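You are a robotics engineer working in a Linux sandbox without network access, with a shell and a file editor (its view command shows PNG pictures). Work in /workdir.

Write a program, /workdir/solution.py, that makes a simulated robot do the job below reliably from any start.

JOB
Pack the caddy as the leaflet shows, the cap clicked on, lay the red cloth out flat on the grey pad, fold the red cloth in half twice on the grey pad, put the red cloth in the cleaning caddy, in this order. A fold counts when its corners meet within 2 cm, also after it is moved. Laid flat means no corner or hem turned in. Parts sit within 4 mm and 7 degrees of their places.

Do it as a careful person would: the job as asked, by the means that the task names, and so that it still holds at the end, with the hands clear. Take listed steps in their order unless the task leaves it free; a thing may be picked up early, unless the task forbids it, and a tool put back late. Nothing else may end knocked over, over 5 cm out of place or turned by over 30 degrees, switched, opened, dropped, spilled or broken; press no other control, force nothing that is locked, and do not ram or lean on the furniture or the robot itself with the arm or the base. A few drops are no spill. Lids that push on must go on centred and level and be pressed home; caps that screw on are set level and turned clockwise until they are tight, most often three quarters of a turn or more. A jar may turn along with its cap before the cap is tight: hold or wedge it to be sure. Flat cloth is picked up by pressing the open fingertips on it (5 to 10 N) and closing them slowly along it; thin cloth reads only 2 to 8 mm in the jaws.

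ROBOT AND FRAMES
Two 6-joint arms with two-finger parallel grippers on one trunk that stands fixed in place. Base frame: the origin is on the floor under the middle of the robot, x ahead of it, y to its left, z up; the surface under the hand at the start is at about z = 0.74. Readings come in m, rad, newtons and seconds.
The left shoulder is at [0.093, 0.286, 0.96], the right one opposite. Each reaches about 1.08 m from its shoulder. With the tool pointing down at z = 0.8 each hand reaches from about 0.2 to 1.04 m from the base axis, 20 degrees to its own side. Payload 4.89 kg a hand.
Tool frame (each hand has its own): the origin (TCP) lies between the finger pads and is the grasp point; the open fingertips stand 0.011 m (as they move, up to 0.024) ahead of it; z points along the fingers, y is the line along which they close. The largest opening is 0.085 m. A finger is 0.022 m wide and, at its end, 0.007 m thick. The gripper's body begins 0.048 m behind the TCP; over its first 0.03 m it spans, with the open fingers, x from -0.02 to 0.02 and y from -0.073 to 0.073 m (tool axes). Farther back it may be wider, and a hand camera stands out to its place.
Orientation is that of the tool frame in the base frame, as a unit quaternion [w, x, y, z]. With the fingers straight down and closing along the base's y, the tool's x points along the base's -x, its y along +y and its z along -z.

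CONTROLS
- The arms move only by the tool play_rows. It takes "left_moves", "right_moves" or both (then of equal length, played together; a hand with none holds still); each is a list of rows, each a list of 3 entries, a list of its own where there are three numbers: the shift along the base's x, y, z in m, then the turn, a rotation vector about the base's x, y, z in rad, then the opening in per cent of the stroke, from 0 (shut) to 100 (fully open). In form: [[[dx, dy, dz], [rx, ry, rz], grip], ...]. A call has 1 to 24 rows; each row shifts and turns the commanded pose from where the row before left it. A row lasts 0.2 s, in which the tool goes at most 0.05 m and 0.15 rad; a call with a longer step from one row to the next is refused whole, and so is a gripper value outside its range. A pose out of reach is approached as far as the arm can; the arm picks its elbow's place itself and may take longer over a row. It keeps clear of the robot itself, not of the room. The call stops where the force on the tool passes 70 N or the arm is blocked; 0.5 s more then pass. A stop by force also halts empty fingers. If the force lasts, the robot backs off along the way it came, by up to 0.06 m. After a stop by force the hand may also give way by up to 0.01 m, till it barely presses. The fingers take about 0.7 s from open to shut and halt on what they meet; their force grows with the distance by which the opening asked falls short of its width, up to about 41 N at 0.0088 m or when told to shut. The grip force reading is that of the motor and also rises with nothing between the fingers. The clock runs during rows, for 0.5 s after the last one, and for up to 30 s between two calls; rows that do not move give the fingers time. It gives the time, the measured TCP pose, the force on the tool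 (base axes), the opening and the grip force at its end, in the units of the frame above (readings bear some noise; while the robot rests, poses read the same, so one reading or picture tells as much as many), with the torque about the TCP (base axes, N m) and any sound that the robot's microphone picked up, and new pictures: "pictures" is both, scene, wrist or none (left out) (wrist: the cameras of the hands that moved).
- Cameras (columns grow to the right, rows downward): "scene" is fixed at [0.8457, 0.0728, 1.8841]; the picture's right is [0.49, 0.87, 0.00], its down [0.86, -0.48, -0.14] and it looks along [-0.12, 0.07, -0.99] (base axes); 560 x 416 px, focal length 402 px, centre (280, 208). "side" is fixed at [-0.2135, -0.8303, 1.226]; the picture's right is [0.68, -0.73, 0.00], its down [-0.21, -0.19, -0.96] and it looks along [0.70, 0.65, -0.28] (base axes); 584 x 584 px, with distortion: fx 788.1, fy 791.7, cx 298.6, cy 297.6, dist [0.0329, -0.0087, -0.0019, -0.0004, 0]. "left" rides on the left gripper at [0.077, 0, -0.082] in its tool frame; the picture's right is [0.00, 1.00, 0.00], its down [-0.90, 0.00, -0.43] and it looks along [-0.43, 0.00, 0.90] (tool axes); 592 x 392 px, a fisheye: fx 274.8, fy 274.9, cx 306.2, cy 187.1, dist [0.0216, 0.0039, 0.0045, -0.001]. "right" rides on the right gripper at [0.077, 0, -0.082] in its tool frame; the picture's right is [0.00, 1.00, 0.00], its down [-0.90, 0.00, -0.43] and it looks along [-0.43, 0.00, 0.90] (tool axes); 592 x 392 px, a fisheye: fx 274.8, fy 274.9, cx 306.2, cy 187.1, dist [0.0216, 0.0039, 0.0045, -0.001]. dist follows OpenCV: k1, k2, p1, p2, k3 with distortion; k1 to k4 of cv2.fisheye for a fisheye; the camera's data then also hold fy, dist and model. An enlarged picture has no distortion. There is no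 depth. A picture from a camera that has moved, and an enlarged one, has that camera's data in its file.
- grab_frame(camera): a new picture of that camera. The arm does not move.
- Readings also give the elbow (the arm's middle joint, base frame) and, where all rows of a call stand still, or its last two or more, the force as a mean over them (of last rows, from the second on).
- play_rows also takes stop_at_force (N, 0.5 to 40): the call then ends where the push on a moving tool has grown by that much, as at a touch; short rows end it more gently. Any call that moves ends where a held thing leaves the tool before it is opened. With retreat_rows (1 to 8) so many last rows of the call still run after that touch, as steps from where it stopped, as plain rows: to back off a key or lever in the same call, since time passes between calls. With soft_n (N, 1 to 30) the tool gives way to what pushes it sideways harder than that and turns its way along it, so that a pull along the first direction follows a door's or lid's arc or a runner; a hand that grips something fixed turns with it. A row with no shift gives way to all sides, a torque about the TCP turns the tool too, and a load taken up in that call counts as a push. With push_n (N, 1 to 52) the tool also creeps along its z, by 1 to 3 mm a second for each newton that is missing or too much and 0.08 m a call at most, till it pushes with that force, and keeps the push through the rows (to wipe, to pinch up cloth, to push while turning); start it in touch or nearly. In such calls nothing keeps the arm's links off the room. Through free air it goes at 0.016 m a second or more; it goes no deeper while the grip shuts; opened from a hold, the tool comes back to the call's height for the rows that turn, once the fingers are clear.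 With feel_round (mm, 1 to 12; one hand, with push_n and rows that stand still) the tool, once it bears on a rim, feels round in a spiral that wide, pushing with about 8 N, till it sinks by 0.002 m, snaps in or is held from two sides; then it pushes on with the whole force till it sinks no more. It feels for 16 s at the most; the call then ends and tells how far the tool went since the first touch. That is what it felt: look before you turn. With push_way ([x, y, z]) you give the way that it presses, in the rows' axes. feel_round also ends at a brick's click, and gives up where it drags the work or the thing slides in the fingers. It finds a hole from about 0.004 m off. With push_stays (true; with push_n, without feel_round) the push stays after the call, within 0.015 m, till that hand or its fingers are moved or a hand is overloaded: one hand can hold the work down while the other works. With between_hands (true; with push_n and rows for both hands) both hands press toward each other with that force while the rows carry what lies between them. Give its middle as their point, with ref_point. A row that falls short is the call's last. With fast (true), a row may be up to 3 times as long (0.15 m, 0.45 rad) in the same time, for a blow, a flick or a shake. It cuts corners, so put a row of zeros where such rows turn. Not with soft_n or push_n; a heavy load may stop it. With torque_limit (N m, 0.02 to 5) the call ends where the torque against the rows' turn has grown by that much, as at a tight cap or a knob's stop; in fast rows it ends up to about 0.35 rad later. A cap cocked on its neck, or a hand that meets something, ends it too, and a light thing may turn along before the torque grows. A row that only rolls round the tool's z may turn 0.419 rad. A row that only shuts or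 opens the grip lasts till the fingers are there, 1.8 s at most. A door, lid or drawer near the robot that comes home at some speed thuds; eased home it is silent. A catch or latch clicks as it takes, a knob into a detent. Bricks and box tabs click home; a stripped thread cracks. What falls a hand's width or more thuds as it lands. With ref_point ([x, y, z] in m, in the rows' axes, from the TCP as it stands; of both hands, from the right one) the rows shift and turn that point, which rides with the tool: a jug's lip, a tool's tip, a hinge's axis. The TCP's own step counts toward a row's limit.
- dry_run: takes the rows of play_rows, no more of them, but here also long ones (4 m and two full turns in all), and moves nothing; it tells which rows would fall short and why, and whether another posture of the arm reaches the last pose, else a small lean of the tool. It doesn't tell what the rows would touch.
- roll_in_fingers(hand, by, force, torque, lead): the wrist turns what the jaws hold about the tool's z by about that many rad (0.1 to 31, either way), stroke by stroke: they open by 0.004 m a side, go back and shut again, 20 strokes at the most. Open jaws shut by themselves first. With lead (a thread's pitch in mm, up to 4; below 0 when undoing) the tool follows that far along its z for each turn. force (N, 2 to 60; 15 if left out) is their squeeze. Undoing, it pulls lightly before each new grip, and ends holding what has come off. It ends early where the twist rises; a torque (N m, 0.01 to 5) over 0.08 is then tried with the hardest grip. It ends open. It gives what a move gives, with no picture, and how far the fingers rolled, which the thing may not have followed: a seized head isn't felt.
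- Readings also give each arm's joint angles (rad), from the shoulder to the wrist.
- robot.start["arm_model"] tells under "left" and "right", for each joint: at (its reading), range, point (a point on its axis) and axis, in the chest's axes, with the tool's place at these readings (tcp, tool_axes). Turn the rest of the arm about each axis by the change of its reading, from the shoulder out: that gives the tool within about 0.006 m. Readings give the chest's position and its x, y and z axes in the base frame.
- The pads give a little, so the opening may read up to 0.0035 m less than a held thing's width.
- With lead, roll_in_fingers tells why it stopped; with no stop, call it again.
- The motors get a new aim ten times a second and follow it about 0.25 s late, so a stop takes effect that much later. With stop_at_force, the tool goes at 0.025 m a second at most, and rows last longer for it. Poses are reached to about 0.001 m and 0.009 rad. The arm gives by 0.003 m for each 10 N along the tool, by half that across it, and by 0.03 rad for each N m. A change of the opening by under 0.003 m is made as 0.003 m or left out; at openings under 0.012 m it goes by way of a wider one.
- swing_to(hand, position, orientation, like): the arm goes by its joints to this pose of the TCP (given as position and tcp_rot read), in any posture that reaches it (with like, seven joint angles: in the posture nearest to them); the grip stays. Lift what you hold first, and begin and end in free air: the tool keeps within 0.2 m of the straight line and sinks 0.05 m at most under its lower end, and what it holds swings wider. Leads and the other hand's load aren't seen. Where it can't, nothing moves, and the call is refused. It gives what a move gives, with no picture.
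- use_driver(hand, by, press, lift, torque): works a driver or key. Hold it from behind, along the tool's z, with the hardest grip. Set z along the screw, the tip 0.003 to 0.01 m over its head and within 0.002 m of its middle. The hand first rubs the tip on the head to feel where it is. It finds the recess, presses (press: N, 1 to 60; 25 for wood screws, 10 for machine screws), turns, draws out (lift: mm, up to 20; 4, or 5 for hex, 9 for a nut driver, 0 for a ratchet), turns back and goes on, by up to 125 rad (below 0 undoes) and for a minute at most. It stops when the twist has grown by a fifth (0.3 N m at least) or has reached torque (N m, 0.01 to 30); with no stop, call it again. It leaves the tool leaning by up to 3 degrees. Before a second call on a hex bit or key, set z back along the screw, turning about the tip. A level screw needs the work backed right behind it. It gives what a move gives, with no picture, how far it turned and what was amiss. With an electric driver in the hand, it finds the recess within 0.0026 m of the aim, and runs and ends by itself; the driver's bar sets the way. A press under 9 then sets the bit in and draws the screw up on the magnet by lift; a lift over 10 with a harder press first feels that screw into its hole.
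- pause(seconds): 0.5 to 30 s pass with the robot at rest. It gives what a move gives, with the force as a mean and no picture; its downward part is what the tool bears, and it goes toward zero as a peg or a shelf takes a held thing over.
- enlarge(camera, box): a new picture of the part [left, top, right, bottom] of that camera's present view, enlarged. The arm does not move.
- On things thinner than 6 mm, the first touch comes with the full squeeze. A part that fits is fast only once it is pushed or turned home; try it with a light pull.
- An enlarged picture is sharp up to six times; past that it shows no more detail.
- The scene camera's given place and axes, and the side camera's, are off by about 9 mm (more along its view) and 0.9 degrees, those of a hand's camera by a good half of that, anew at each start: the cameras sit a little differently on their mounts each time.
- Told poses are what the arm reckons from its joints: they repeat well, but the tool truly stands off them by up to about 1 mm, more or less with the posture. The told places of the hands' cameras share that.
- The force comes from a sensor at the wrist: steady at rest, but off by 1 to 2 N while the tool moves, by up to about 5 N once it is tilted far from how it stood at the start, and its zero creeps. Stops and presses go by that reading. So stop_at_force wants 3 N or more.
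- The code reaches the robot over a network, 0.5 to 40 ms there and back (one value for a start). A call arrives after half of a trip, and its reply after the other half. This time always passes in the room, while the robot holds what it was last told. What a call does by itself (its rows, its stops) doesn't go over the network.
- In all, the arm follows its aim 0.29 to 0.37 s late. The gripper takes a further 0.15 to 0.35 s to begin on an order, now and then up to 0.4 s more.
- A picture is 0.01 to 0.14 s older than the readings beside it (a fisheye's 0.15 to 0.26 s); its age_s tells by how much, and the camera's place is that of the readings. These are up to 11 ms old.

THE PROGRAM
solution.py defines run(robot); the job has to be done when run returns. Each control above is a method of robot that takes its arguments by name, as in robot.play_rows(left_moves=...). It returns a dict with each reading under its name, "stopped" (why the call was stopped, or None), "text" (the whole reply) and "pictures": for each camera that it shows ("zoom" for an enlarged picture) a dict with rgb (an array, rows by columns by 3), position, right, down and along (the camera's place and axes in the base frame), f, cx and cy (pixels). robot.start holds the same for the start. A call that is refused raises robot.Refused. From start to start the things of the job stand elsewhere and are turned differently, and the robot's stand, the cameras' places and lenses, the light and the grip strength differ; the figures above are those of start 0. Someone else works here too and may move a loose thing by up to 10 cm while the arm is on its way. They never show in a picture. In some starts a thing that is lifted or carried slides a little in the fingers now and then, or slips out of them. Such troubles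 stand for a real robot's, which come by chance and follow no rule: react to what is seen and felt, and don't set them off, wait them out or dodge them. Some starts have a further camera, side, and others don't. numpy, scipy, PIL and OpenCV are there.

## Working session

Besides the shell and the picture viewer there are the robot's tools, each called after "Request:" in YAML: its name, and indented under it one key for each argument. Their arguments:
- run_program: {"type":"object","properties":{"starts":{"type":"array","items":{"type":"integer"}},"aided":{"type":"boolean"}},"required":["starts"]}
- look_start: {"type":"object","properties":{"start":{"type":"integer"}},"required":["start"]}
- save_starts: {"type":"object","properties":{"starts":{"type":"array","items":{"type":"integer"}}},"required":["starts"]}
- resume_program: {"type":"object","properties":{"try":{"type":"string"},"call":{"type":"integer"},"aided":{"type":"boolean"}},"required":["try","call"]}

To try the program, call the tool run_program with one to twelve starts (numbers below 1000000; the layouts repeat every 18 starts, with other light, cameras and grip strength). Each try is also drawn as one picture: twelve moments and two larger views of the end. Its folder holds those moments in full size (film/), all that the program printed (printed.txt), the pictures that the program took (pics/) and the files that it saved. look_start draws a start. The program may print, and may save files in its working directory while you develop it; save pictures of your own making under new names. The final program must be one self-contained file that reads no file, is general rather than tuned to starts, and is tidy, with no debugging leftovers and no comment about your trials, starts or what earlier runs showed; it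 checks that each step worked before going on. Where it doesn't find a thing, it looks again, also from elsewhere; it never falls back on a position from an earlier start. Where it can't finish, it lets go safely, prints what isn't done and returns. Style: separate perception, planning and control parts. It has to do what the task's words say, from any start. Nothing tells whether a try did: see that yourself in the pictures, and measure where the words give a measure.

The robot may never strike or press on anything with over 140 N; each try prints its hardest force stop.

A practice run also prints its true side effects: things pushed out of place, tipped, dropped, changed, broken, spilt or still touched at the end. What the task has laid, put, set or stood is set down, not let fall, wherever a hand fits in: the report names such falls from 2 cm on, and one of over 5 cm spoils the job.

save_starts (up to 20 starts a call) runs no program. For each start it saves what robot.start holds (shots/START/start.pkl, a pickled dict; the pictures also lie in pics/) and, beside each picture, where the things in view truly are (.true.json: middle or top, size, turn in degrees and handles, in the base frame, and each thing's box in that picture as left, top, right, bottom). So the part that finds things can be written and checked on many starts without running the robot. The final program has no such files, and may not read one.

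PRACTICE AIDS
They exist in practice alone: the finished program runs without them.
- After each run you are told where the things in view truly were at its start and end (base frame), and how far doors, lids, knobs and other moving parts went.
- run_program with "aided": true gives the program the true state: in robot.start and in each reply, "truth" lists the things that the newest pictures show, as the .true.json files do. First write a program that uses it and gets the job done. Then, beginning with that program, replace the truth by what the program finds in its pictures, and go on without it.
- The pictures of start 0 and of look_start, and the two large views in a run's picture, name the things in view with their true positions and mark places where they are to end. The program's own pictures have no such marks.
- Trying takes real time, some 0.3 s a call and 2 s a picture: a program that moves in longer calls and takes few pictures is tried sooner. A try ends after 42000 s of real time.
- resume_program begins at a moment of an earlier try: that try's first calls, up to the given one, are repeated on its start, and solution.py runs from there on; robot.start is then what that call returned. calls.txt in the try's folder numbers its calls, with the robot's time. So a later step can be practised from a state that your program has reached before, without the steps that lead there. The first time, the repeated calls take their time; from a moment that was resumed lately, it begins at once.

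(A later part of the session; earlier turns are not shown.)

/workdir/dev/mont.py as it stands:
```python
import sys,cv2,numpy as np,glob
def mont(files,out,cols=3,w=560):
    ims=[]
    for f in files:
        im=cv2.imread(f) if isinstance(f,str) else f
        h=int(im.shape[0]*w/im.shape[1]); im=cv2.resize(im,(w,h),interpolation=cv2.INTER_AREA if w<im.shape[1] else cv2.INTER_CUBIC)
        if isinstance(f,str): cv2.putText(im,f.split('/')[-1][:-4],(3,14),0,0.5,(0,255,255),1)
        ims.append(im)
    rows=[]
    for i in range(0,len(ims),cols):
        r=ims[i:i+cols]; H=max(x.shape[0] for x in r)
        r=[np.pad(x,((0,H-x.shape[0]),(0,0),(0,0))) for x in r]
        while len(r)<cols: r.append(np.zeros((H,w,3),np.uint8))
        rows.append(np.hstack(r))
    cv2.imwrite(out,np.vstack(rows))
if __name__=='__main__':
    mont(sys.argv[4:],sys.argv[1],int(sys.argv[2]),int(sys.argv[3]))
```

```bash
cd /workdir; ls runs/030_start6/pics | head -150 | tr '\n' ' '; grep -n "enlarge" runs/030_start6/calls.txt | head -60 | cut -c1-150 | tail -22; sed -n 120,256p dev/src/35_parts.py
```

```text
000_left.json 000_left.png 000_right.json 000_right.png 000_scene.json 000_scene.png 000_side.json 000_side.png 003_scene.json 003_scene.png 007_left.json 007_left.png 010_left.json 010_left.png 014_left.json 014_left.png 018_left.json 018_left.png 023_right.json 023_right.png 027_right.json 027_right.png 031_right.json 031_right.png 034_right.json 034_right.png 038_right.json 038_right.png 047_zoom.json 047_zoom.png 048_scene.json 048_scene.png 049_zoom.json 049_zoom.png 050_zoom.json 050_zoom.png 051_zoom.json 051_zoom.png 056_zoom.json 056_zoom.png 059_zoom.json 059_zoom.png 078_zoom.json 078_zoom.png 082_zoom.json 082_zoom.png 091_zoom.json 091_zoom.png 092_right.json 092_right.png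 093_scene.json 093_scene.png 105_zoom.json 105_zoom.png 106_zoom.json 106_zoom.png 109_scene.json 109_scene.png 110_zoom.json 110_zoom.png 111_zoom.json 111_zoom.png 112_zoom.json 112_zoom.png 115_zoom.json 115_zoom.png 119_zoom.json 119_zoom.png 122_zoom.json 122_zoom.png 138_zoom.json 138_zoom.png 141_zoom.json 141_zoom.png 149_zoom.json 149_zoom.png 160_zoom.json 160_zoom.png 161_zoom.json 161_zoom.png 164_zoom.json 164_zoom.png 174_zoom.json 174_zoom.png 175_zoom.json 175_zoom.png 179_scene.json 179_scene.png 180_zoom.json 180_zoom.png 181_zoom.json 181_zoom.png 182_zoom.json 182_zoom.png 185_zoom.json 185_zoom.png 189_zoom.json 189_zoom.png 203_zoom.json 203_zoom.png 207_zoom.json 207_zoom.png 214_zoom.json 214_zoom.png 225_zoom.json 225_zoom.png 226_zoom.json 226_zoom.png 230_scene.json 230_scene.png 231_zoom.json 231_zoom.png 232_zoom.json 232_zoom.png 235_zoom.json 235_zoom.png 238_zoom.json 238_zoom.png 246_zoom.json 246_zoom.png 257_zoom.json 257_zoom.png 269_zoom.json 269_zoom.png 270_zoom.json 270_zoom.png 273_scene.json 273_scene.png 274_zoom.json 274_zoom.png 277_zoom.json 277_zoom.png 278_zoom.json 278_zoom.png 282_zoom.json 282_zoom.png 285_zoom.json 285_zoom.png 288_zoom.json 288_zoom.png 292_zoom.json 292_zoom.png 296_zoom.json 296_zoom.png 299_zoom.json 299_zoom.png 303_zoom.json 303_zoom.png 306_zoom.json 306_zoom.png 205:205 337.1 s enlarge
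212:212 351.5 s enlarge
222:222 380.2 s enlarge
233:233 411.3 s enlarge
234:234 411.4 s enlarge
238:238 416.0 s enlarge
241:241 421.1 s enlarge
242:242 421.2 s enlarge
246:246 428.2 s enlarge
249:249 431.0 s enlarge
252:252 434.6 s enlarge
255:255 437.5 s enlarge
259:259 445.4 s enlarge
262:262 448.3 s enlarge
266:266 456.0 s enlarge
269:269 459.1 s enlarge
273:273 465.6 s enlarge
276:276 468.5 s enlarge
282:282 475.5 s enlarge
285:285 480.5 s enlarge
286:286 480.6 s enlarge
290:290 488.7 s enlarge
            _, reach = self.first_hits(eye, rays)
            aside = np.cross(rays, outline.along)
            aside *= (np.sign((aside * outline.outward).sum(1))
                      / (np.linalg.norm(aside, axis=1) + 1e-9))[:, None]
            behind, _ = self.first_hits(eye, away + 0.0015 * aside)
            alike = np.array([p.colour == piece.colour for p in self.pieces] + [False])[behind]
            edges += outline.only((reach > distance - 0.001) & ~alike)
        return edges


BOTTLE = Part("mister bottle",
              [Piece(lathe((0.021, -0.063), (0.021, 0.0242), (0.0177, 0.0298), (0.012, 0.0366)),
                     "blue", BLUISH, [UP], label=(-0.033, 0.018)),
               Piece(lathe((0.011, 0.0366), (0.011, 0.0488)), "white", WHITISH, [-UP]),
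               Piece(lathe((0.0067, 0.0488), (0.0067, 0.063)), "white", WHITISH, [-UP])],
              [(0, 0, 1), (1, 0, 0)], [((0, 0, 0.012), (0, 1, 0), 0.042, 0.008)], None)
CAP = Part("mister cap", [Piece(lathe((0.0145, -0.016), (0.0145, 0.016)), "white", WHITISH)],
           [(0, 0, 1), (1, 0, 0)], [((0, 0, 0.002), (0, 1, 0), 0.029, 0.006)], None)
ERASER = Part("felt eraser",
              [Piece(brick((-0.0082, 0.0082), (-0.0225, 0.0225), (-0.0425, 0.0425)), "yellow",
                     YELLOWISH, [(1, 0, 0), (-1, 0, 0)])]
              + [Piece(brick((s * 0.0082, s * 0.0123), (-0.0225, 0.0225), (-0.0425, 0.0425)), "dark")
                 for s in (1, -1)],
              [(0, 0, 1), (0, 1, 0), (1, 0, 0)],
              [((0, 0, 0.026), (1, 0, 0), 0.025, 0.014), ((0, 0, 0.026), (0, 1, 0), 0.045, 0.02)],
              [np.diag(d) for d in ((1, 1, 1), (-1, -1, 1), (1, -1, -1), (-1, 1, -1))])
BRUSH = Part("dusting brush",
             [Piece(brick((-0.008, 0.008), (-0.008, 0.008), (-0.0675, 0.0115)), "red", REDDISH, [UP]),
              Piece(brick((-0.019, 0.019), (-0.008, 0.008), (0.0115, 0.031)), "grey"),
              Piece(brick((-0.018, 0.018), (-0.007, 0.007), (0.031, 0.0685)), "wood", WOODEN, [-UP])],
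             [(0, 1, 0), (1, 0, 0)],
             [((0, 0, 0.02), (1, 0, 0), 0.038, 0.008), ((0, 0, 0.02), (0, 1, 0), 0.016, 0.008)],
             [np.diag(d) for d in ((1, 1, 1), (-1, -1, 1))])
PARTS = (BOTTLE, CAP, ERASER, BRUSH)


class Patch:
    """A sparse grid of a view's pixels round a point, against which poses of a part are scored."""

    def __init__(self, view, point, radius, count=44):
        half = radius / view.pixel_size(point)
        steps = np.linspace(-half, half, count)
        grid = np.round(view.project(point) + np.stack(np.meshgrid(steps, steps), -1)).astype(int)
        self.shape, self.view = grid.shape[:2], view
        self.pixels = np.clip(grid.reshape(-1, 2), 0, view.lens.size - 1)
        self.rays = view.rays(grid.reshape(-1, 2))
        self.seen = view.shows(view.pose.p + self.rays * np.linalg.norm(point - view.pose.p))

    def mask(self, colour):
        return getattr(self.view.colours, colour)[self.pixels[:, 1], self.pixels[:, 0]] & self.seen

    def paint(self, part, pose):
        """For each pixel, the piece of the part that should show there; -1 for none, -2 for a label."""
        eye, rays = pose.inverse().apply(self.view.pose.p), self.rays @ pose.R
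        pieces, reach = part.first_hits(eye, rays)
        first = np.flatnonzero(pieces == 0)
        pieces[first[part.pieces[0].labelled(eye + rays[first] * reach[first, None])]] = -2
        return pieces

    def likeness(self, part, pose):
        """0 to 1: how well the colours bear out the part at this pose."""
        pieces = self.paint(part, pose)
        shown = (pieces >= 0) & self.seen
        key = self.mask(part.key)
        if ((pieces == 0) & self.seen).sum() < 4:
            return 0.0
        near = ndimage.binary_dilation((pieces != -1).reshape(self.shape), iterations=4).ravel()
        stray = (key & near & (pieces == -1)).sum()
        right = sum((self.mask("grey" if p.colour in ("white", "dark") else p.colour)
                     & (pieces == i)).sum() for i, p in enumerate(part.pieces))
        own = (key & (pieces == 0)).sum() / (((pieces == 0) & self.seen).sum() + stray)
        in_view = min(1.0, 3.0 * shown.sum() / (pieces >= 0).sum())
        return in_view * (0.5 * own + 0.5 * right / (shown.sum() + stray))


def colour_blobs(view, colour, outline):
    """Middles (pixels) of the patches of one colour that lie over the table, largest first."""
    least, bridge = {"white": (0.015, 0.0), "red": (0.009, 0.0), "blue": (0.004, 0.05),
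                     "yellow": (0.003, 0.004)}[colour]
    level = TABLE_HEIGHT + 0.02
    pixel = view.pixel_size(view.on_level(view.lens.size / 2.0, level))
    mask = getattr(view.colours, colour).astype(np.uint8)
    mask = cv2.morphologyEx(mask, cv2.MORPH_OPEN, np.ones((max(2, int(least / pixel)),) * 2))
    labels, count = ndimage.label(cv2.dilate(mask, np.ones((1 + int(bridge / pixel),) * 2)))
    blobs = []
    for index, window in enumerate(ndimage.find_objects(labels), 1):
        rows, columns = np.nonzero((labels[window] == index) & (mask[window] > 0))
        middle = np.array([columns.mean() + window[1].start, rows.mean() + window[0].start])
        point = view.on_level(middle, level)
        area = len(rows) * view.pixel_size(point) ** 2
        if 1.2e-4 < area < 8e-3 and view.shows([point])[0] and within(outline, point, 0.02):
            blobs.append((area, middle))
    return [middle for _, middle in sorted(blobs, key=lambda b: -b[0])]


def refine_part(part, pose, views, doubt=(0.01, 0.01, 0, 0, 0, 0.3),
                reaches=(0.01, 0.005, 0.0025, 0.0015)):
    """The pose near this one that fits the views best, and a score for it (0 to 1)."""
    pose, share = fit_pose(part, pose, views, doubt, reaches)
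    patches = [Patch(view, pose.p, 0.6 * part.size.max() + 0.012) for view in views]
    return pose, 0.6 * max(patch.likeness(part, pose) for patch in patches) + 0.4 * share


def spot_part(part, view, outline, level_at):
    """The resting pose of the part that fits the view best, and its score (0 to 1)."""
    best = (None, 0.0)
    for middle in colour_blobs(view, part.key, outline)[:8]:
        guesses = []
        for number, rest in enumerate(part.rests):
            anchor = view.on_level(middle, part.resting(rest, UP, TABLE_HEIGHT).p[2])
            level = level_at(anchor)
            patch = Patch(view, anchor, part.size.max() * (0.9 if part is BRUSH else 0.75) + 0.01, 36)
            half_turn = part is ERASER or part is CAP
            yaws = [0.0] if part.round and not number else np.arange(0, 6.28 / (1 + half_turn), 0.3927)
            for yaw in yaws:
                pose = part.resting(turn(UP * yaw) @ rest, anchor, level)
                drawn = patch.pixels[patch.paint(part, pose) == 0]
                if len(drawn):
                    pose = pose.shifted(view.on_level(middle, pose.p[2])
                                        - view.on_level(drawn.mean(0), pose.p[2]))
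                    guesses.append((patch.likeness(part, pose) - 0.04 * number, number, pose))
        for likeness, number, pose in sorted(guesses, key=lambda g: -g[0])[:5]:
            if likeness > 0.3:
                pose, score = refine_part(part, pose, [view])
                if within(outline, pose.p):
                    best = max(best, (pose, score - 0.04 * number), key=lambda b: b[1])
        if best[1] > 0.8:
            break
    return best


def hollowness(view, cap):
    """How much darker the middle of the cap's end that faces the camera is than that end's rim."""
    end = np.array([0.0, 0.0, math.copysign(0.016, cap.R[:, 2] @ (view.pose.p - cap.p))])
    rim, *inner = (view.sample(view.project(cap.apply(Edges.ring(end, r, BRIGHT).points))[None],
                               view.colours.level) for r in (0.0128, 0.008, 0.004))
    return math.log(np.median(rim) / np.percentile(inner, 20))
```

```bash
cd /workdir; for s in 6 12 17 14; do ls runs/030_start$s/pics/*zoom.png | tr '\n' ' ' | sed 's/runs.030_start[0-9]*.pics.//g' | cut -c1-900; echo; awk '{print $1,$2,$4}' runs/030_start$s/calls.txt | grep enlarge | awk '$2>290 && $2<420' | tr '\n' ';'; echo; done
```

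```text
047_zoom.png 049_zoom.png 050_zoom.png 051_zoom.png 056_zoom.png 059_zoom.png 078_zoom.png 082_zoom.png 091_zoom.png 105_zoom.png 106_zoom.png 110_zoom.png 111_zoom.png 112_zoom.png 115_zoom.png 119_zoom.png 122_zoom.png 138_zoom.png 141_zoom.png 149_zoom.png 160_zoom.png 161_zoom.png 164_zoom.png 174_zoom.png 175_zoom.png 180_zoom.png 181_zoom.png 182_zoom.png 185_zoom.png 189_zoom.png 203_zoom.png 207_zoom.png 214_zoom.png 225_zoom.png 226_zoom.png 231_zoom.png 232_zoom.png 235_zoom.png 238_zoom.png 246_zoom.png 257_zoom.png 269_zoom.png 270_zoom.png 274_zoom.png 277_zoom.png 278_zoom.png 282_zoom.png 285_zoom.png 288_zoom.png 292_zoom.png 296_zoom.png 299_zoom.png 303_zoom.png 306_zoom.png 311_zoom.png 314_zoom.png 320_zoom.png 323_zoom.png 324_zoom.png 328_zoom.png 331_zoom.png 334_zoom.png 337_zoom.png 342_zoom.png 345_zoom.png 349_zoom.png 352_zoom.png 356_zoom.png 360_zoom.png 366

173 291.1 enlarge;176 293.2 enlarge;183 306.4 enlarge;193 323.1 enlarge;194 323.2 enlarge;198 328.1 enlarge;199 328.2 enlarge;202 334.7 enlarge;205 337.1 enlarge;212 351.5 enlarge;222 380.2 enlarge;233 411.3 enlarge;234 411.4 enlarge;238 416.0 enlarge;
050_zoom.png 052_zoom.png 053_zoom.png 054_zoom.png 055_zoom.png 059_zoom.png 062_zoom.png 079_zoom.png 083_zoom.png 091_zoom.png 104_zoom.png 105_zoom.png 109_zoom.png 110_zoom.png 111_zoom.png 114_zoom.png 119_zoom.png 123_zoom.png 131_zoom.png 142_zoom.png 143_zoom.png 147_zoom.png 156_zoom.png 157_zoom.png 161_zoom.png 162_zoom.png 163_zoom.png 166_zoom.png 170_zoom.png 182_zoom.png 183_zoom.png 184_zoom.png 187_zoom.png 191_zoom.png 206_zoom.png 209_zoom.png 217_zoom.png 228_zoom.png 229_zoom.png 233_zoom.png 234_zoom.png 237_zoom.png 240_zoom.png 248_zoom.png 259_zoom.png 271_zoom.png 272_zoom.png 276_zoom.png 279_zoom.png 280_zoom.png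 284_zoom.png 287_zoom.png 290_zoom.png 293_zoom.png 298_zoom.png 301_zoom.png 305_zoom.png 308_zoom.png 312_zoom.png 316_zoom.png 322_zoom.png 325_zoom.png 326_zoom.png 330_zoom.png 333_zoom.png 336_zoom.png 339_zoom.png 344_zoom.png 347_zoom.png 351

186 302.6 enlarge;196 320.4 enlarge;197 320.5 enlarge;201 325.3 enlarge;202 325.3 enlarge;205 332.3 enlarge;208 334.8 enlarge;215 349.2 enlarge;225 378.6 enlarge;236 409.9 enlarge;237 410.0 enlarge;241 414.5 enlarge;244 418.6 enlarge;245 418.7 enlarge;
050_zoom.png 052_zoom.png 053_zoom.png 054_zoom.png 058_zoom.png 061_zoom.png 077_zoom.png 080_zoom.png 089_zoom.png 103_zoom.png 104_zoom.png 109_zoom.png 110_zoom.png 111_zoom.png 114_zoom.png 118_zoom.png 121_zoom.png 137_zoom.png 140_zoom.png 148_zoom.png 159_zoom.png 160_zoom.png 164_zoom.png 173_zoom.png 174_zoom.png 178_zoom.png 179_zoom.png 180_zoom.png 183_zoom.png 186_zoom.png 202_zoom.png 205_zoom.png 214_zoom.png 225_zoom.png 226_zoom.png 230_zoom.png 231_zoom.png 234_zoom.png 237_zoom.png 246_zoom.png 255_zoom.png 267_zoom.png 268_zoom.png 272_zoom.png 275_zoom.png 276_zoom.png 280_zoom.png 283_zoom.png 286_zoom.png 290_zoom.png 294_zoom.png 297_zoom.png 301_zoom.png 304_zoom.png 309_zoom.png 312_zoom.png 318_zoom.png 321_zoom.png 322_zoom.png 326_zoom.png 329_zoom.png 332_zoom.png 335_zoom.png 340_zoom.png 343_zoom.png 347_zoom.png 350_zoom.png 354_zoom.png 358_zoom.png 364

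183 293.5 enlarge;193 310.8 enlarge;194 310.9 enlarge;198 315.9 enlarge;199 316.0 enlarge;202 322.8 enlarge;205 325.3 enlarge;213 340.6 enlarge;221 366.3 enlarge;232 397.5 enlarge;233 397.5 enlarge;237 402.2 enlarge;240 406.4 enlarge;241 406.4 enlarge;245 414.3 enlarge;248 417.1 enlarge;
050_zoom.png 052_zoom.png 053_zoom.png 054_zoom.png 055_zoom.png 056_zoom.png 060_zoom.png 063_zoom.png 072_zoom.png 086_zoom.png 087_zoom.png 092_zoom.png 093_zoom.png 094_zoom.png 095_zoom.png 098_zoom.png 102_zoom.png 105_zoom.png 114_zoom.png 127_zoom.png 128_zoom.png 131_zoom.png 141_zoom.png 142_zoom.png 146_zoom.png 147_zoom.png 148_zoom.png 152_zoom.png 155_zoom.png 170_zoom.png 173_zoom.png 181_zoom.png 192_zoom.png 193_zoom.png 198_zoom.png 199_zoom.png 202_zoom.png 205_zoom.png 213_zoom.png 224_zoom.png 225_zoom.png 229_zoom.png 230_zoom.png 245_zoom.png 246_zoom.png 258_zoom.png 267_zoom.png 268_zoom.png 282_zoom.png 291_zoom.png 292_zoom.png 305_zoom.png 306_zoom.png 317_zoom.png 325_zoom.png 326_zoom.png 339_zoom.png 340_zoom.png 351_zoom.png 359_zoom.png 360_zoom.png 372_zoom.png 373_zoom.png 386_zoom.png 394_zoom.png 395_zoom.png 407_zoom.png 408_zoom.png 431_zoom.png 432

193 297.3 enlarge;194 297.4 enlarge;198 302.3 enlarge;199 302.4 enlarge;212 340.1 enlarge;213 340.2 enlarge;224 366.9 enlarge;232 384.0 enlarge;233 384.1 enlarge;
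```

```bash
cd /workdir; python3 dev/mont.py v/a.png 4 460 runs/030_start6/pics/{246,257}_zoom.png runs/030_start12/pics/{248,259}_zoom.png runs/030_start17/pics/{246,255}_zoom.png runs/030_start14/pics/213_zoom.png runs/030_start6/pics/269_zoom.png
```

```text
(no output)
```

View /workdir/v/a.png

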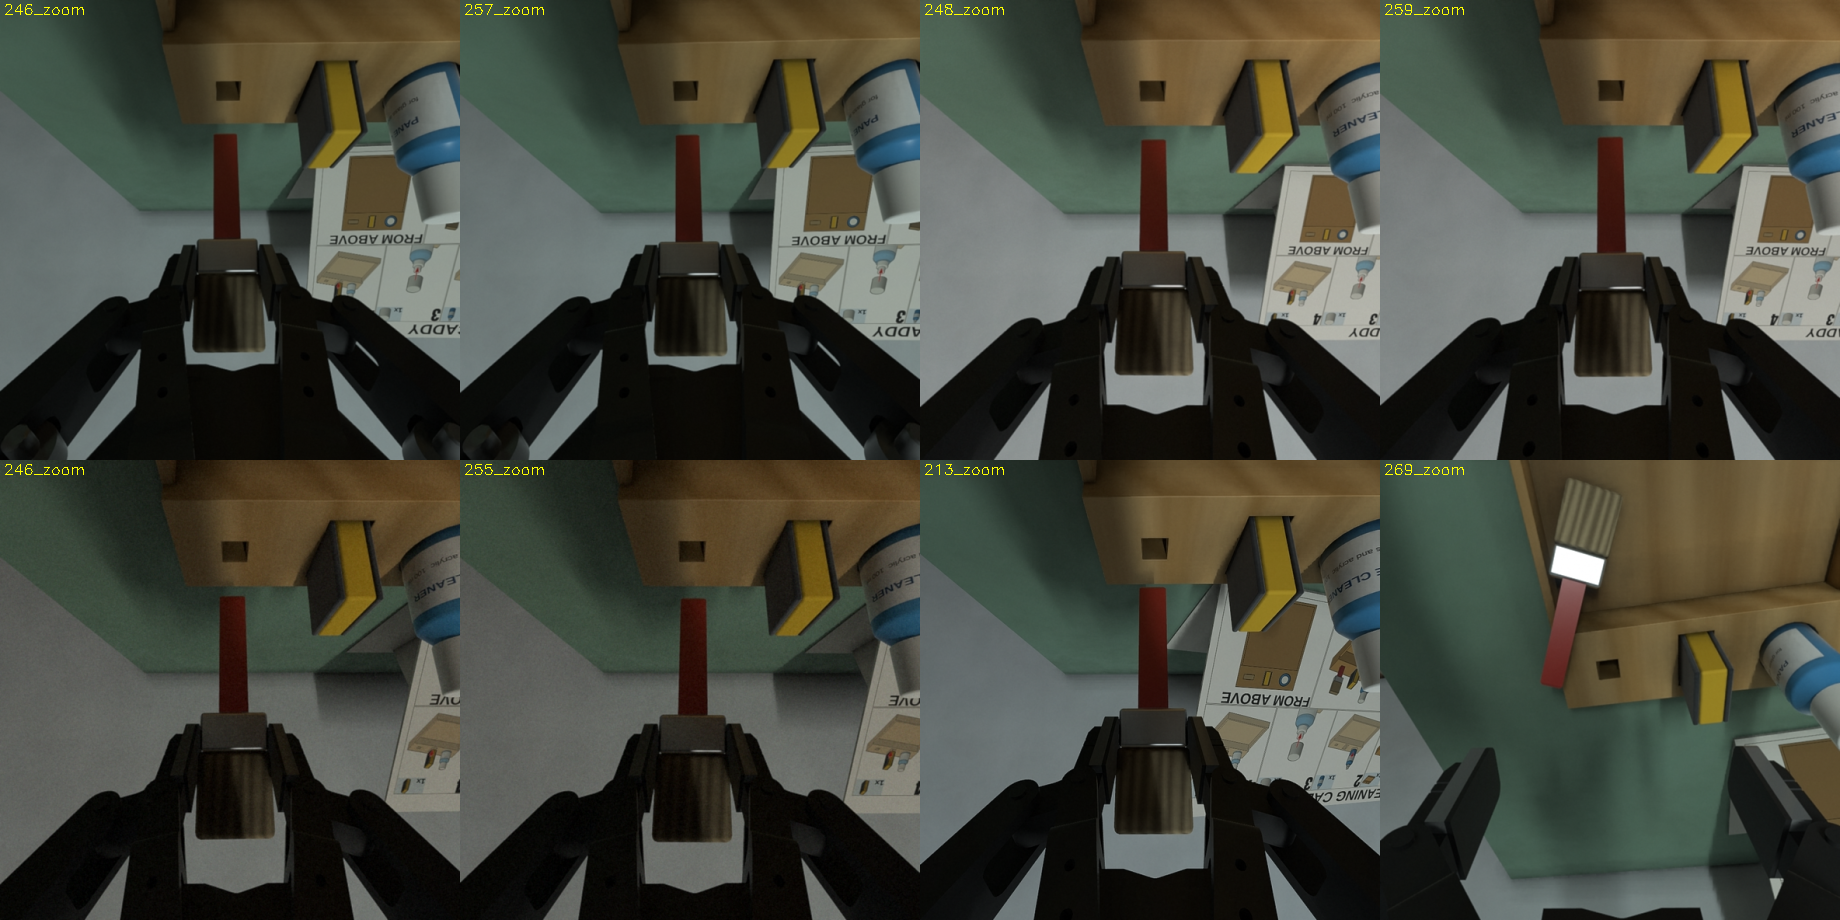

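```bash
cd /workdir; for s in 0 1 2 11 14 15 16; do echo "=== $s $(head -1 runs/030_start$s/log.txt | sed 's/.*\] //')"; awk '/CHECKPOINT fold1/{f=1} f{print}' runs/030_start$s/log.txt | grep -E "PLAN|PINCHED|SHOT|CORNERS|SHEET|QUAD|FOLD|STOWED|press" | cut -c1-260; done
```

```text
=== 0 {'deep': 0.03, 'tip': 0.008, 'gap2': 0.06, 'ridge': 0.07, 'stow': 4}
  PLAN cost 5.4 way [-1.  0.  0.]  l [0.779 0.088 0.746] yaw -1.57 lean 0.00 draw 0 -> [0.718 0.087 0.75 ] swing -0.00 lean 0.00 r [ 0.779 -0.019  0.746] yaw -4.71 lean 0.27 draw 0 -> [ 0.718 -0.02   0.75 ] swing -0.00 lean 0.27
  press left F 6.3 off -8 z 0.7460
  PINCHED ['l gap 3.3 gf 41']
  PINCHED ['l gap 3.3 gf 41', 'r gap 3.9 gf 41']
  PINCHED ['l gap 3.3 gf 41', 'r gap 3.9 gf 41']
  SHOT up 0.1 [[751, -36, 820], [761, -28, 829], [818, -32, 825], [823, -29, 833]] 0.954 ['l gap 3.3 gf 41', 'r gap 3.9 gf 41']
  CORNERS down t895 0.22 [[744, -42, 754], [756, 7, 755], [807, -63, 749], [800, -56, 758]]
SHEET 19  area 0.240 true 0.25 [[747, -45, 754], [756, 5, 755], [812, -64, 749], [806, -57, 758]] hems ['150/133', '144/123', '144/115', '141/102'] t909 real 4262
  QUAD [[812, -63], [854, 76], [707, 102], [674, -37]] len [145. 149. 143. 141.] blunt [0. 4. 1. 2.] dents [2. 3. 2. 3.] bulge 2
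FOLD 2 None pairs 01 51 12 89 23 13 30 60 02 68 13 80
  PLAN cost 1.3 way [0. 1. 0.]  r [0.722 0.024 0.746] yaw 1.34 lean 0.08 draw -21 -> [ 0.734 -0.272  0.754] swing -1.35 lean 0.25
  press right F 8.3 off 16 z 0.7468
  PINCHED ['r gap 4.5 gf 9']
  SHOT ferry 0.09 [[674, -376, 803], [707, -360, 839], [673, -403, 795], [676, -410, 810]] 0.943 ['l gap 21.9 gf 0', 'r gap 4.5 gf 8']
  CORNERS down t935 0.22 [[666, -335, 751], [703, -333, 759], [668, -386, 750], [676, -385, 760]]
  SHOT stowed 0.24 [[666, -335, 751], [703, -334, 759], [667, -386, 750], [676, -386, 760]] 0.769 ['l gap 21.9 gf 0', 'r gap 42.0 gf 0']
SHEET 20  area 0.240 true 0.24 [[666, -335, 751], [703, -334, 759], [667, -386, 750], [676, -386, 760]] hems ['278/169', '141/98', '158/92'] t944 real 4526
  QUAD [[810, -397], [804, -249], [654, -254], [665, -393]] len [148. 150. 139. 145.] blunt [6. 4. 5. 4.] dents [5. 4. 3. 5.] bulge 5
STOWED pairs 01 38 12 64 23 13 30 53 02 51 13 59
=== 1 {'deep': 0.038, 'tip': 0.008, 'gap2': 0.06, 'ridge': 0.07, 'stow': 2}
  PLAN cost 5.7 way [-1.  0.  0.]  l [ 0.779 -0.09   0.746] yaw 4.71 lean 0.27 draw -0 -> [ 0.718 -0.09   0.75 ] swing 0.00 lean 0.27 r [ 0.778 -0.187  0.746] yaw 1.57 lean 0.09 draw 0 -> [ 0.718 -0.187  0.75 ] swing 0.00 lean 0.09
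  press right F 7.0 off 23 z 0.7462
  PINCHED ['r gap 4.4 gf 9']
  PINCHED ['l gap 3.5 gf 31', 'r gap 4.4 gf 9']
  PINCHED ['l gap 3.5 gf 31', 'r gap 4.4 gf 9']
  SHOT up 0.11 [[754, -70, 814], [751, -82, 810], [742, -75, 814], [727, -77, 824]] 0.952 ['l gap 3.5 gf 31', 'r gap 4.4 gf 10']
  CORNERS down t563 0.22 [[816, -46, 751], [817, -59, 747], [814, -58, 745], [783, -69, 745]]
SHEET 8  area 0.246 true 0.25 [[801, -63, 751], [798, -77, 747], [795, -75, 745], [763, -79, 745]] hems ['147/139', '146/110', '118/73', '76/52'] t577 real 2773
  QUAD [[813, -221], [800, -63], [657, -51], [659, -197]] len [158. 143. 147. 156.] blunt [31.  0.  1.  1.] dents [23.  3.  3. 23.] bulge 3
FOLD 2 its outline is ragged pairs 01 15 12 4 23 32 30 42 02 15 13 35
  PLAN cost 0.1 way [-0.7 -0.7  0. ]  r [ 0.676 -0.182  0.746] yaw 0.72 lean 0.00 draw 0 -> [ 0.686 -0.5    0.752] swing 0.07 lean 0.00
  press right F 7.3 off 22 z 0.7472
  PINCHED ['r gap 3.5 gf 9']
  SHOT ferry 0.15 [[863, -331, 845], [824, -398, 819], [803, -386, 807], [759, -390, 807]] 1.004 ['l gap 21.6 gf 0', 'r gap 3.5 gf 8']
  CORNERS down t609 0.22 [[796, -369, 747], [815, -424, 747], [799, -392, 751], [755, -393, 747]]
  SHOT stowed 0.23 [[794, -365, 747], [816, -424, 747], [800, -392, 749], [755, -393, 747]] 0.784 ['l gap 21.6 gf 0', 'r gap 42.5 gf 0']
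SHEET 9  area 0.222 true 0.23 [[794, -365, 747], [816, -424, 747], [800, -392, 749], [755, -393, 747]] hems ['167/52', '96/45'] t617 real 3063
  QUAD [[802, -522], [808, -369], [682, -381], [653, -521]] len [153. 127. 142. 149.] blunt [ 7. 16.  1. 17.] dents [13. 14. 11. 11.] bulge 8
STOWED pairs 01 63 12 36 23 45 30 48 02 28 13 68
=== 2 {'deep': 0.045, 'tip': 0.008, 'gap2': 0.06, 'ridge': 0.07, 'stow': 5}
  PLAN cost 5.8 way [-1. -0.  0.]  l [0.778 0.003 0.746] yaw 4.71 lean 0.36 draw 0 -> [0.717 0.003 0.75 ] swing 0.01 lean 0.36 r [ 0.778 -0.088  0.746] yaw 1.57 lean 0.00 draw 0 -> [ 0.717 -0.087  0.75 ] swing 0.01 lean 0.00
  press right F 7.3 off -3 z 0.7464
  PINCHED ['r gap 4.5 gf 13']
  PINCHED ['l gap 3.5 gf 16', 'r gap 4.5 gf 13']
  PINCHED ['l gap 3.5 gf 16', 'r gap 4.5 gf 13']
  SHOT up 0.11 [[758, 14, 815], [796, 32, 838], [793, 29, 808], [771, 21, 808]] 0.956 ['l gap 3.5 gf 16', 'r gap 4.5 gf 12']
  CORNERS down t1102 0.2 [[805, 21, 750], [785, 47, 766], [811, 49, 755], [808, 40, 761]]
SHEET 23  area 0.236 true 0.25 [[791, 22, 747], [776, 53, 759], [799, 54, 745], [801, 41, 749]] hems ['142/120', '152/111', '146/97', '66/48'] t1116 real 6209
  QUAD [[817, -84], [799, 57], [650, 40], [676, -99]] len [143. 151. 141. 142.] blunt [10.  4.  3.  3.] dents [9. 4. 3. 8.] bulge 5
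FOLD 2 None pairs 01 36 12 27 23 14 30 22 02 33 13 29
  PLAN cost 1.4 way [ 0. -1. -0.]  r [ 0.68  -0.057  0.746] yaw 0.19 lean 0.00 draw 0 -> [ 0.764 -0.407  0.753] swing 1.39 lean 0.00
  press right F 6.5 off -21 z 0.7490
  PINCHED ['r gap 4.5 gf 41']
  SHOT ferry 0.12 [[731, -239, 801], [716, -205, 836], [730, -189, 816], [732, -211, 804]] 0.952 ['l gap 22.4 gf 0', 'r gap 3.8 gf 41']
=== 11 {'deep': 0.045, 'tip': 0.008, 'gap2': 0.06, 'ridge': 0.07, 'stow': 4}
  PLAN cost 5.7 way [-1.  0.  0.]  l [0.778 0.139 0.746] yaw 4.70 lean 0.09 draw 0 -> [0.717 0.137 0.75 ] swing 0.01 lean 0.09 r [0.777 0.047 0.746] yaw 1.55 lean 0.27 draw -0 -> [0.717 0.046 0.75 ] swing 0.01 lean 0.27
  press left F 7.8 off -15 z 0.7464
  PINCHED ['l gap 4.8 gf 6']
  PINCHED ['l gap 4.8 gf 6', 'r gap 3.6 gf 26']
  PINCHED ['l gap 4.8 gf 6', 'r gap 3.6 gf 26']
  SHOT up 0.11 [[761, 35, 807], [775, 50, 802], [776, 38, 808], [734, 37, 826]] 0.953 ['l gap 4.8 gf 6', 'r gap 3.6 gf 26']
  CORNERS down t622 0.19 [[804, 12, 745], [820, 17, 747], [816, 10, 746], [760, 36, 745]]
SHEET 8  area 0.243 true 0.25 [[772, -5, 746], [788, 0, 748], [785, -8, 748], [721, 23, 745]] hems ['146/131', '153/131', '139/113', '145/105'] t636 real 2854
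  QUAD [[784, -8], [809, 127], [662, 148], [632, 6]] len [137. 148. 145. 153.] blunt [1. 3. 0. 3.] dents [3. 2. 2. 4.] bulge 3
FOLD 2 None pairs 01 17 12 9 23 71 30 58 02 13 13 71
  PLAN cost 1.3 way [-0.  1.  0.]  r [0.679 0.07  0.746] yaw 1.36 lean 0.08 draw -21 -> [ 0.729 -0.218  0.753] swing -1.35 lean 0.25
  press right F 6.6 off 1 z 0.7470
  PINCHED ['r gap 6.0 gf 11']
  SHOT ferry 0.07 [[661, -322, 799], [673, -342, 796], [659, -343, 808], [668, -320, 820]] 0.952 ['l gap 21.6 gf 0', 'r gap 4.8 gf 26']
  CORNERS down t664 0.22 [[665, -318, 747], [671, -314, 749], [667, -332, 747], [670, -286, 747]]
  SHOT stowed 0.24 [[665, -318, 747], [672, -315, 749], [668, -334, 747], [670, -286, 747]] 0.781 ['l gap 21.6 gf 0', 'r gap 41.6 gf 0']
SHEET 9  area 0.226 true 0.24 [[665, -318, 747], [672, -315, 749], [668, -334, 747], [670, -286, 747]] hems ['127/103', '139/98', '143/90', '78/53'] t673 real 3061
  QUAD [[804, -332], [795, -189], [656, -189], [664, -336]] len [144. 139. 147. 141.] blunt [ 5.  2. 14.  4.] dents [ 3. 15. 10.  5.] bulge 10
STOWED pairs 01 8 12 20 23 48 30 32 02 16 13 29
=== 14 {'deep': 0.03, 'tip': 0.008, 'gap2': 0.06, 'ridge': 0.07, 'stow': 5}
  PLAN cost 5.4 way [-1.  0.  0.]  l [0.781 0.138 0.747] yaw -1.57 lean 0.00 draw -0 -> [0.719 0.138 0.751] swing -0.01 lean 0.00 r [0.782 0.031 0.747] yaw -4.71 lean 0.27 draw 0 -> [0.718 0.031 0.751] swing -0.01 lean 0.27
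  press left F 5.9 off -0 z 0.7464
  PINCHED ['l gap 5.3 gf 3']
  PINCHED ['l gap 5.3 gf 4', 'r gap 4.5 gf 22']
  PINCHED ['l gap 5.3 gf 4', 'r gap 4.5 gf 23']
  SHOT up 0.1 [[761, 6, 814], [755, 11, 827], [803, -17, 828], [779, 7, 817]] 0.953 ['l gap 5.3 gf 4', 'r gap 4.5 gf 23']
  CORNERS down t832 0.23 [[820, 2, 749], [803, -3, 751], [808, -21, 749], [822, 3, 751]]
SHEET 18  area 0.260 true 0.27 [[824, 4, 749], [808, -3, 751], [817, -12, 752], [827, 6, 751]] hems ['147/130', '186/122', '140/105', '135/87'] t844 real 3864
  QUAD [[823, -15], [834, 145], [686, 143], [671, 0]] len [160. 148. 144. 152.] blunt [ 4. 14.  5.  2.] dents [9. 9. 4. 3.] bulge 3
FOLD 2 None pairs 01 18 12 13 23 21 30 4 02 18 13 21
  PLAN cost 1.5 way [0. 1. 0.]  r [0.692 0.1   0.747] yaw 6.18 lean 0.00 draw 0 -> [ 0.765 -0.182  0.754] swing -1.47 lean 0.00
  press right F 7.0 off 7 z 0.7496
  PINCHED ['r gap 2.0 gf 23']
  press right F 6.5 off -14 z 0.7486
  PINCHED ['r gap 6.0 gf 18']
  SHOT ferry 0.11 [[745, -380, 820], [738, -362, 820], [727, -372, 843], [746, -384, 831]] 0.965 ['l gap 22.0 gf 0', 'r gap 6.0 gf 17']
  CORNERS down t890 0.16 [[725, -320, 747], [754, -284, 758], [709, -298, 747], [728, -316, 749]]
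  SHOT stowed 0.19 [[725, -320, 747], [753, -283, 753], [702, -299, 747], [726, -317, 750]] 0.794 ['l gap 22.0 gf 0', 'r gap 42.5 gf 0']
SHEET 19  area 0.174 true 0.19 [[725, -320, 747], [753, -283, 753], [702, -299, 747], [726, -317, 750]] hems ['71/25'] t899 real 4343
  QUAD [[849, -283], [783, -149], [689, -222], [712, -322]] len [149. 119. 103. 143.] blunt [13.  9.  3. 12.] dents [15.  9.  9. 10.] bulge 6
STOWED pairs 01 47 12 54 23 30 30 4 02 31 13 44
=== 15 {'deep': 0.038, 'tip': 0.008, 'gap2': 0.06, 'ridge': 0.07, 'stow': 4}
  PLAN cost 5.7 way [-1.  0.  0.]  l [ 0.782 -0.09   0.746] yaw 4.71 lean 0.27 draw -0 -> [ 0.719 -0.089  0.75 ] swing 0.00 lean 0.27 r [ 0.781 -0.188  0.746] yaw 1.57 lean 0.09 draw 0 -> [ 0.719 -0.187  0.75 ] swing 0.00 lean 0.09
  press right F 8.3 off 13 z 0.7466
  PINCHED ['r gap 4.9 gf 6']
  PINCHED ['l gap 3.4 gf 30', 'r gap 4.9 gf 6']
  PINCHED ['l gap 3.4 gf 30', 'r gap 4.9 gf 6']
  SHOT up 0.12 [[800, -66, 814], [766, -67, 823], [755, -63, 824], [820, -69, 836]] 0.954 ['l gap 3.4 gf 30', 'r gap 4.9 gf 6']
  CORNERS down t911 0.21 [[800, -34, 745], [817, -67, 745], [813, -67, 745], [782, -34, 756]]
SHEET 16  area 0.248 true 0.25 [[809, -33, 745], [821, -68, 745], [815, -68, 745], [794, -32, 748]] hems ['142/126', '142/112', '138/76', '115/50'] t926 real 4886
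  QUAD [[856, -188], [811, -30], [669, -60], [705, -196]] len [164. 145. 140. 152.] blunt [26.  4.  4.  1.] dents [18.  5.  3. 18.] bulge 2
FOLD 2 its sides measure [164, 145, 140, 152] mm pairs 01 37 12 6 23 42 30 15 02 36 13 45
  PLAN cost 1.3 way [-0. -1. -0.]  r [ 0.719 -0.119  0.746] yaw -1.31 lean 0.08 draw 21 -> [ 0.73  -0.474  0.753] swing 1.31 lean 0.25
  press right F 7.7 off -19 z 0.7465
  PINCHED ['r gap 3.4 gf 30']
  SHOT ferry 0.09 [[672, -365, 790], [687, -393, 795], [682, -399, 790], [681, -344, 798]] 0.943 ['l gap 21.7 gf 0', 'r gap 3.4 gf 30']
  CORNERS down t956 0.22 [[674, -363, 749], [686, -383, 748], [683, -392, 747], [669, -361, 758]]
  SHOT stowed 0.24 [[674, -364, 749], [686, -383, 748], [683, -392, 747], [669, -361, 758]] 0.774 ['l gap 21.7 gf 0', 'r gap 41.4 gf 0']
SHEET 17  area 0.236 true 0.24 [[674, -364, 749], [686, -383, 748], [683, -392, 747], [669, -361, 758]] hems ['183/123', '142/113', '142/91', '96/75'] t964 real 5198
  QUAD [[807, -506], [818, -362], [671, -362], [659, -501]] len [145. 147. 140. 148.] blunt [ 1. 11.  2.  7.] dents [9. 8. 6. 5.] bulge 3
STOWED pairs 01 22 12 10 23 36 30 11 02 29 13 30
=== 16 {'deep': 0.045, 'tip': 0.008, 'gap2': 0.06, 'ridge': 0.07, 'stow': 2}
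  PLAN cost 5.7 way [-1. -0.  0.]  l [0.78  0.004 0.746] yaw 4.71 lean 0.27 draw 0 -> [0.719 0.005 0.75 ] swing 0.01 lean 0.27 r [ 0.779 -0.088  0.746] yaw 1.56 lean 0.09 draw -0 -> [ 0.719 -0.087  0.75 ] swing 0.01 lean 0.09
  press right F 10.0 off 16 z 0.7466
  PINCHED ['r gap 4.4 gf 11']
  PINCHED ['l gap 3.9 gf 13', 'r gap 4.4 gf 11']
  PINCHED ['l gap 3.9 gf 13', 'r gap 4.4 gf 11']
  SHOT up 0.11 [[758, 25, 813], [811, 11, 821], [804, 28, 811], [786, 32, 812]] 0.955 ['l gap 3.9 gf 13', 'r gap 4.4 gf 11']
  CORNERS down t571 0.19 [[754, 37, 748], [805, 34, 772], [807, 45, 758], [798, 39, 745]]
SHEET 8  area 0.239 true 0.25 [[762, 43, 747], [809, 42, 749], [813, 47, 745], [811, 39, 745]] hems ['153/134', '146/130', '143/121', '131/109'] t585 real 2863
  QUAD [[834, -85], [810, 50], [667, 46], [684, -100]] len [138. 144. 148. 151.] blunt [6. 3. 6. 2.] dents [4. 4. 4. 5.] bulge 2
FOLD 2 None pairs 01 47 12 8 23 8 30 49 02 51 13 5
  PLAN cost 0.1 way [-0.7 -0.7  0. ]  r [ 0.702 -0.081  0.746] yaw 0.89 lean 0.00 draw -0 -> [ 0.69  -0.398  0.752] swing -0.10 lean 0.00
  press right F 7.1 off 39 z 0.7476
  PINCHED ['r gap 2.9 gf 11']
  press right F 7.1 off 27 z 0.7469
  PINCHED ['r gap 4.4 gf 41']
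  SHOT ferry 0.11 [[837, -243, 856], [866, -234, 885], [870, -234, 875], [867, -243, 863]] 1.006 ['l gap 22.4 gf 0', 'r gap 4.4 gf 41']
  CORNERS down t633 0.17 [[799, -297, 747], [796, -295, 759], [816, -299, 754], [819, -309, 750]]
  SHOT stowed 0.19 [[799, -297, 747], [797, -294, 758], [817, -298, 752], [819, -309, 748]] 0.79 ['l gap 22.4 gf 0', 'r gap 42.1 gf 0']
SHEET 9  area 0.180 true 0.19 [[799, -297, 747], [797, -294, 758], [817, -298, 752], [819, -309, 748]] hems ['150/92'] t642 real 3258
  QUAD [[808, -399], [821, -291], [673, -306], [671, -434]] len [109. 149. 127. 141.] blunt [12.  9.  8.  0.] dents [10.  6. 10. 14.] bulge 3
STOWED pairs 01 12 12 21 23 12 30 23 02 19 13 28
```

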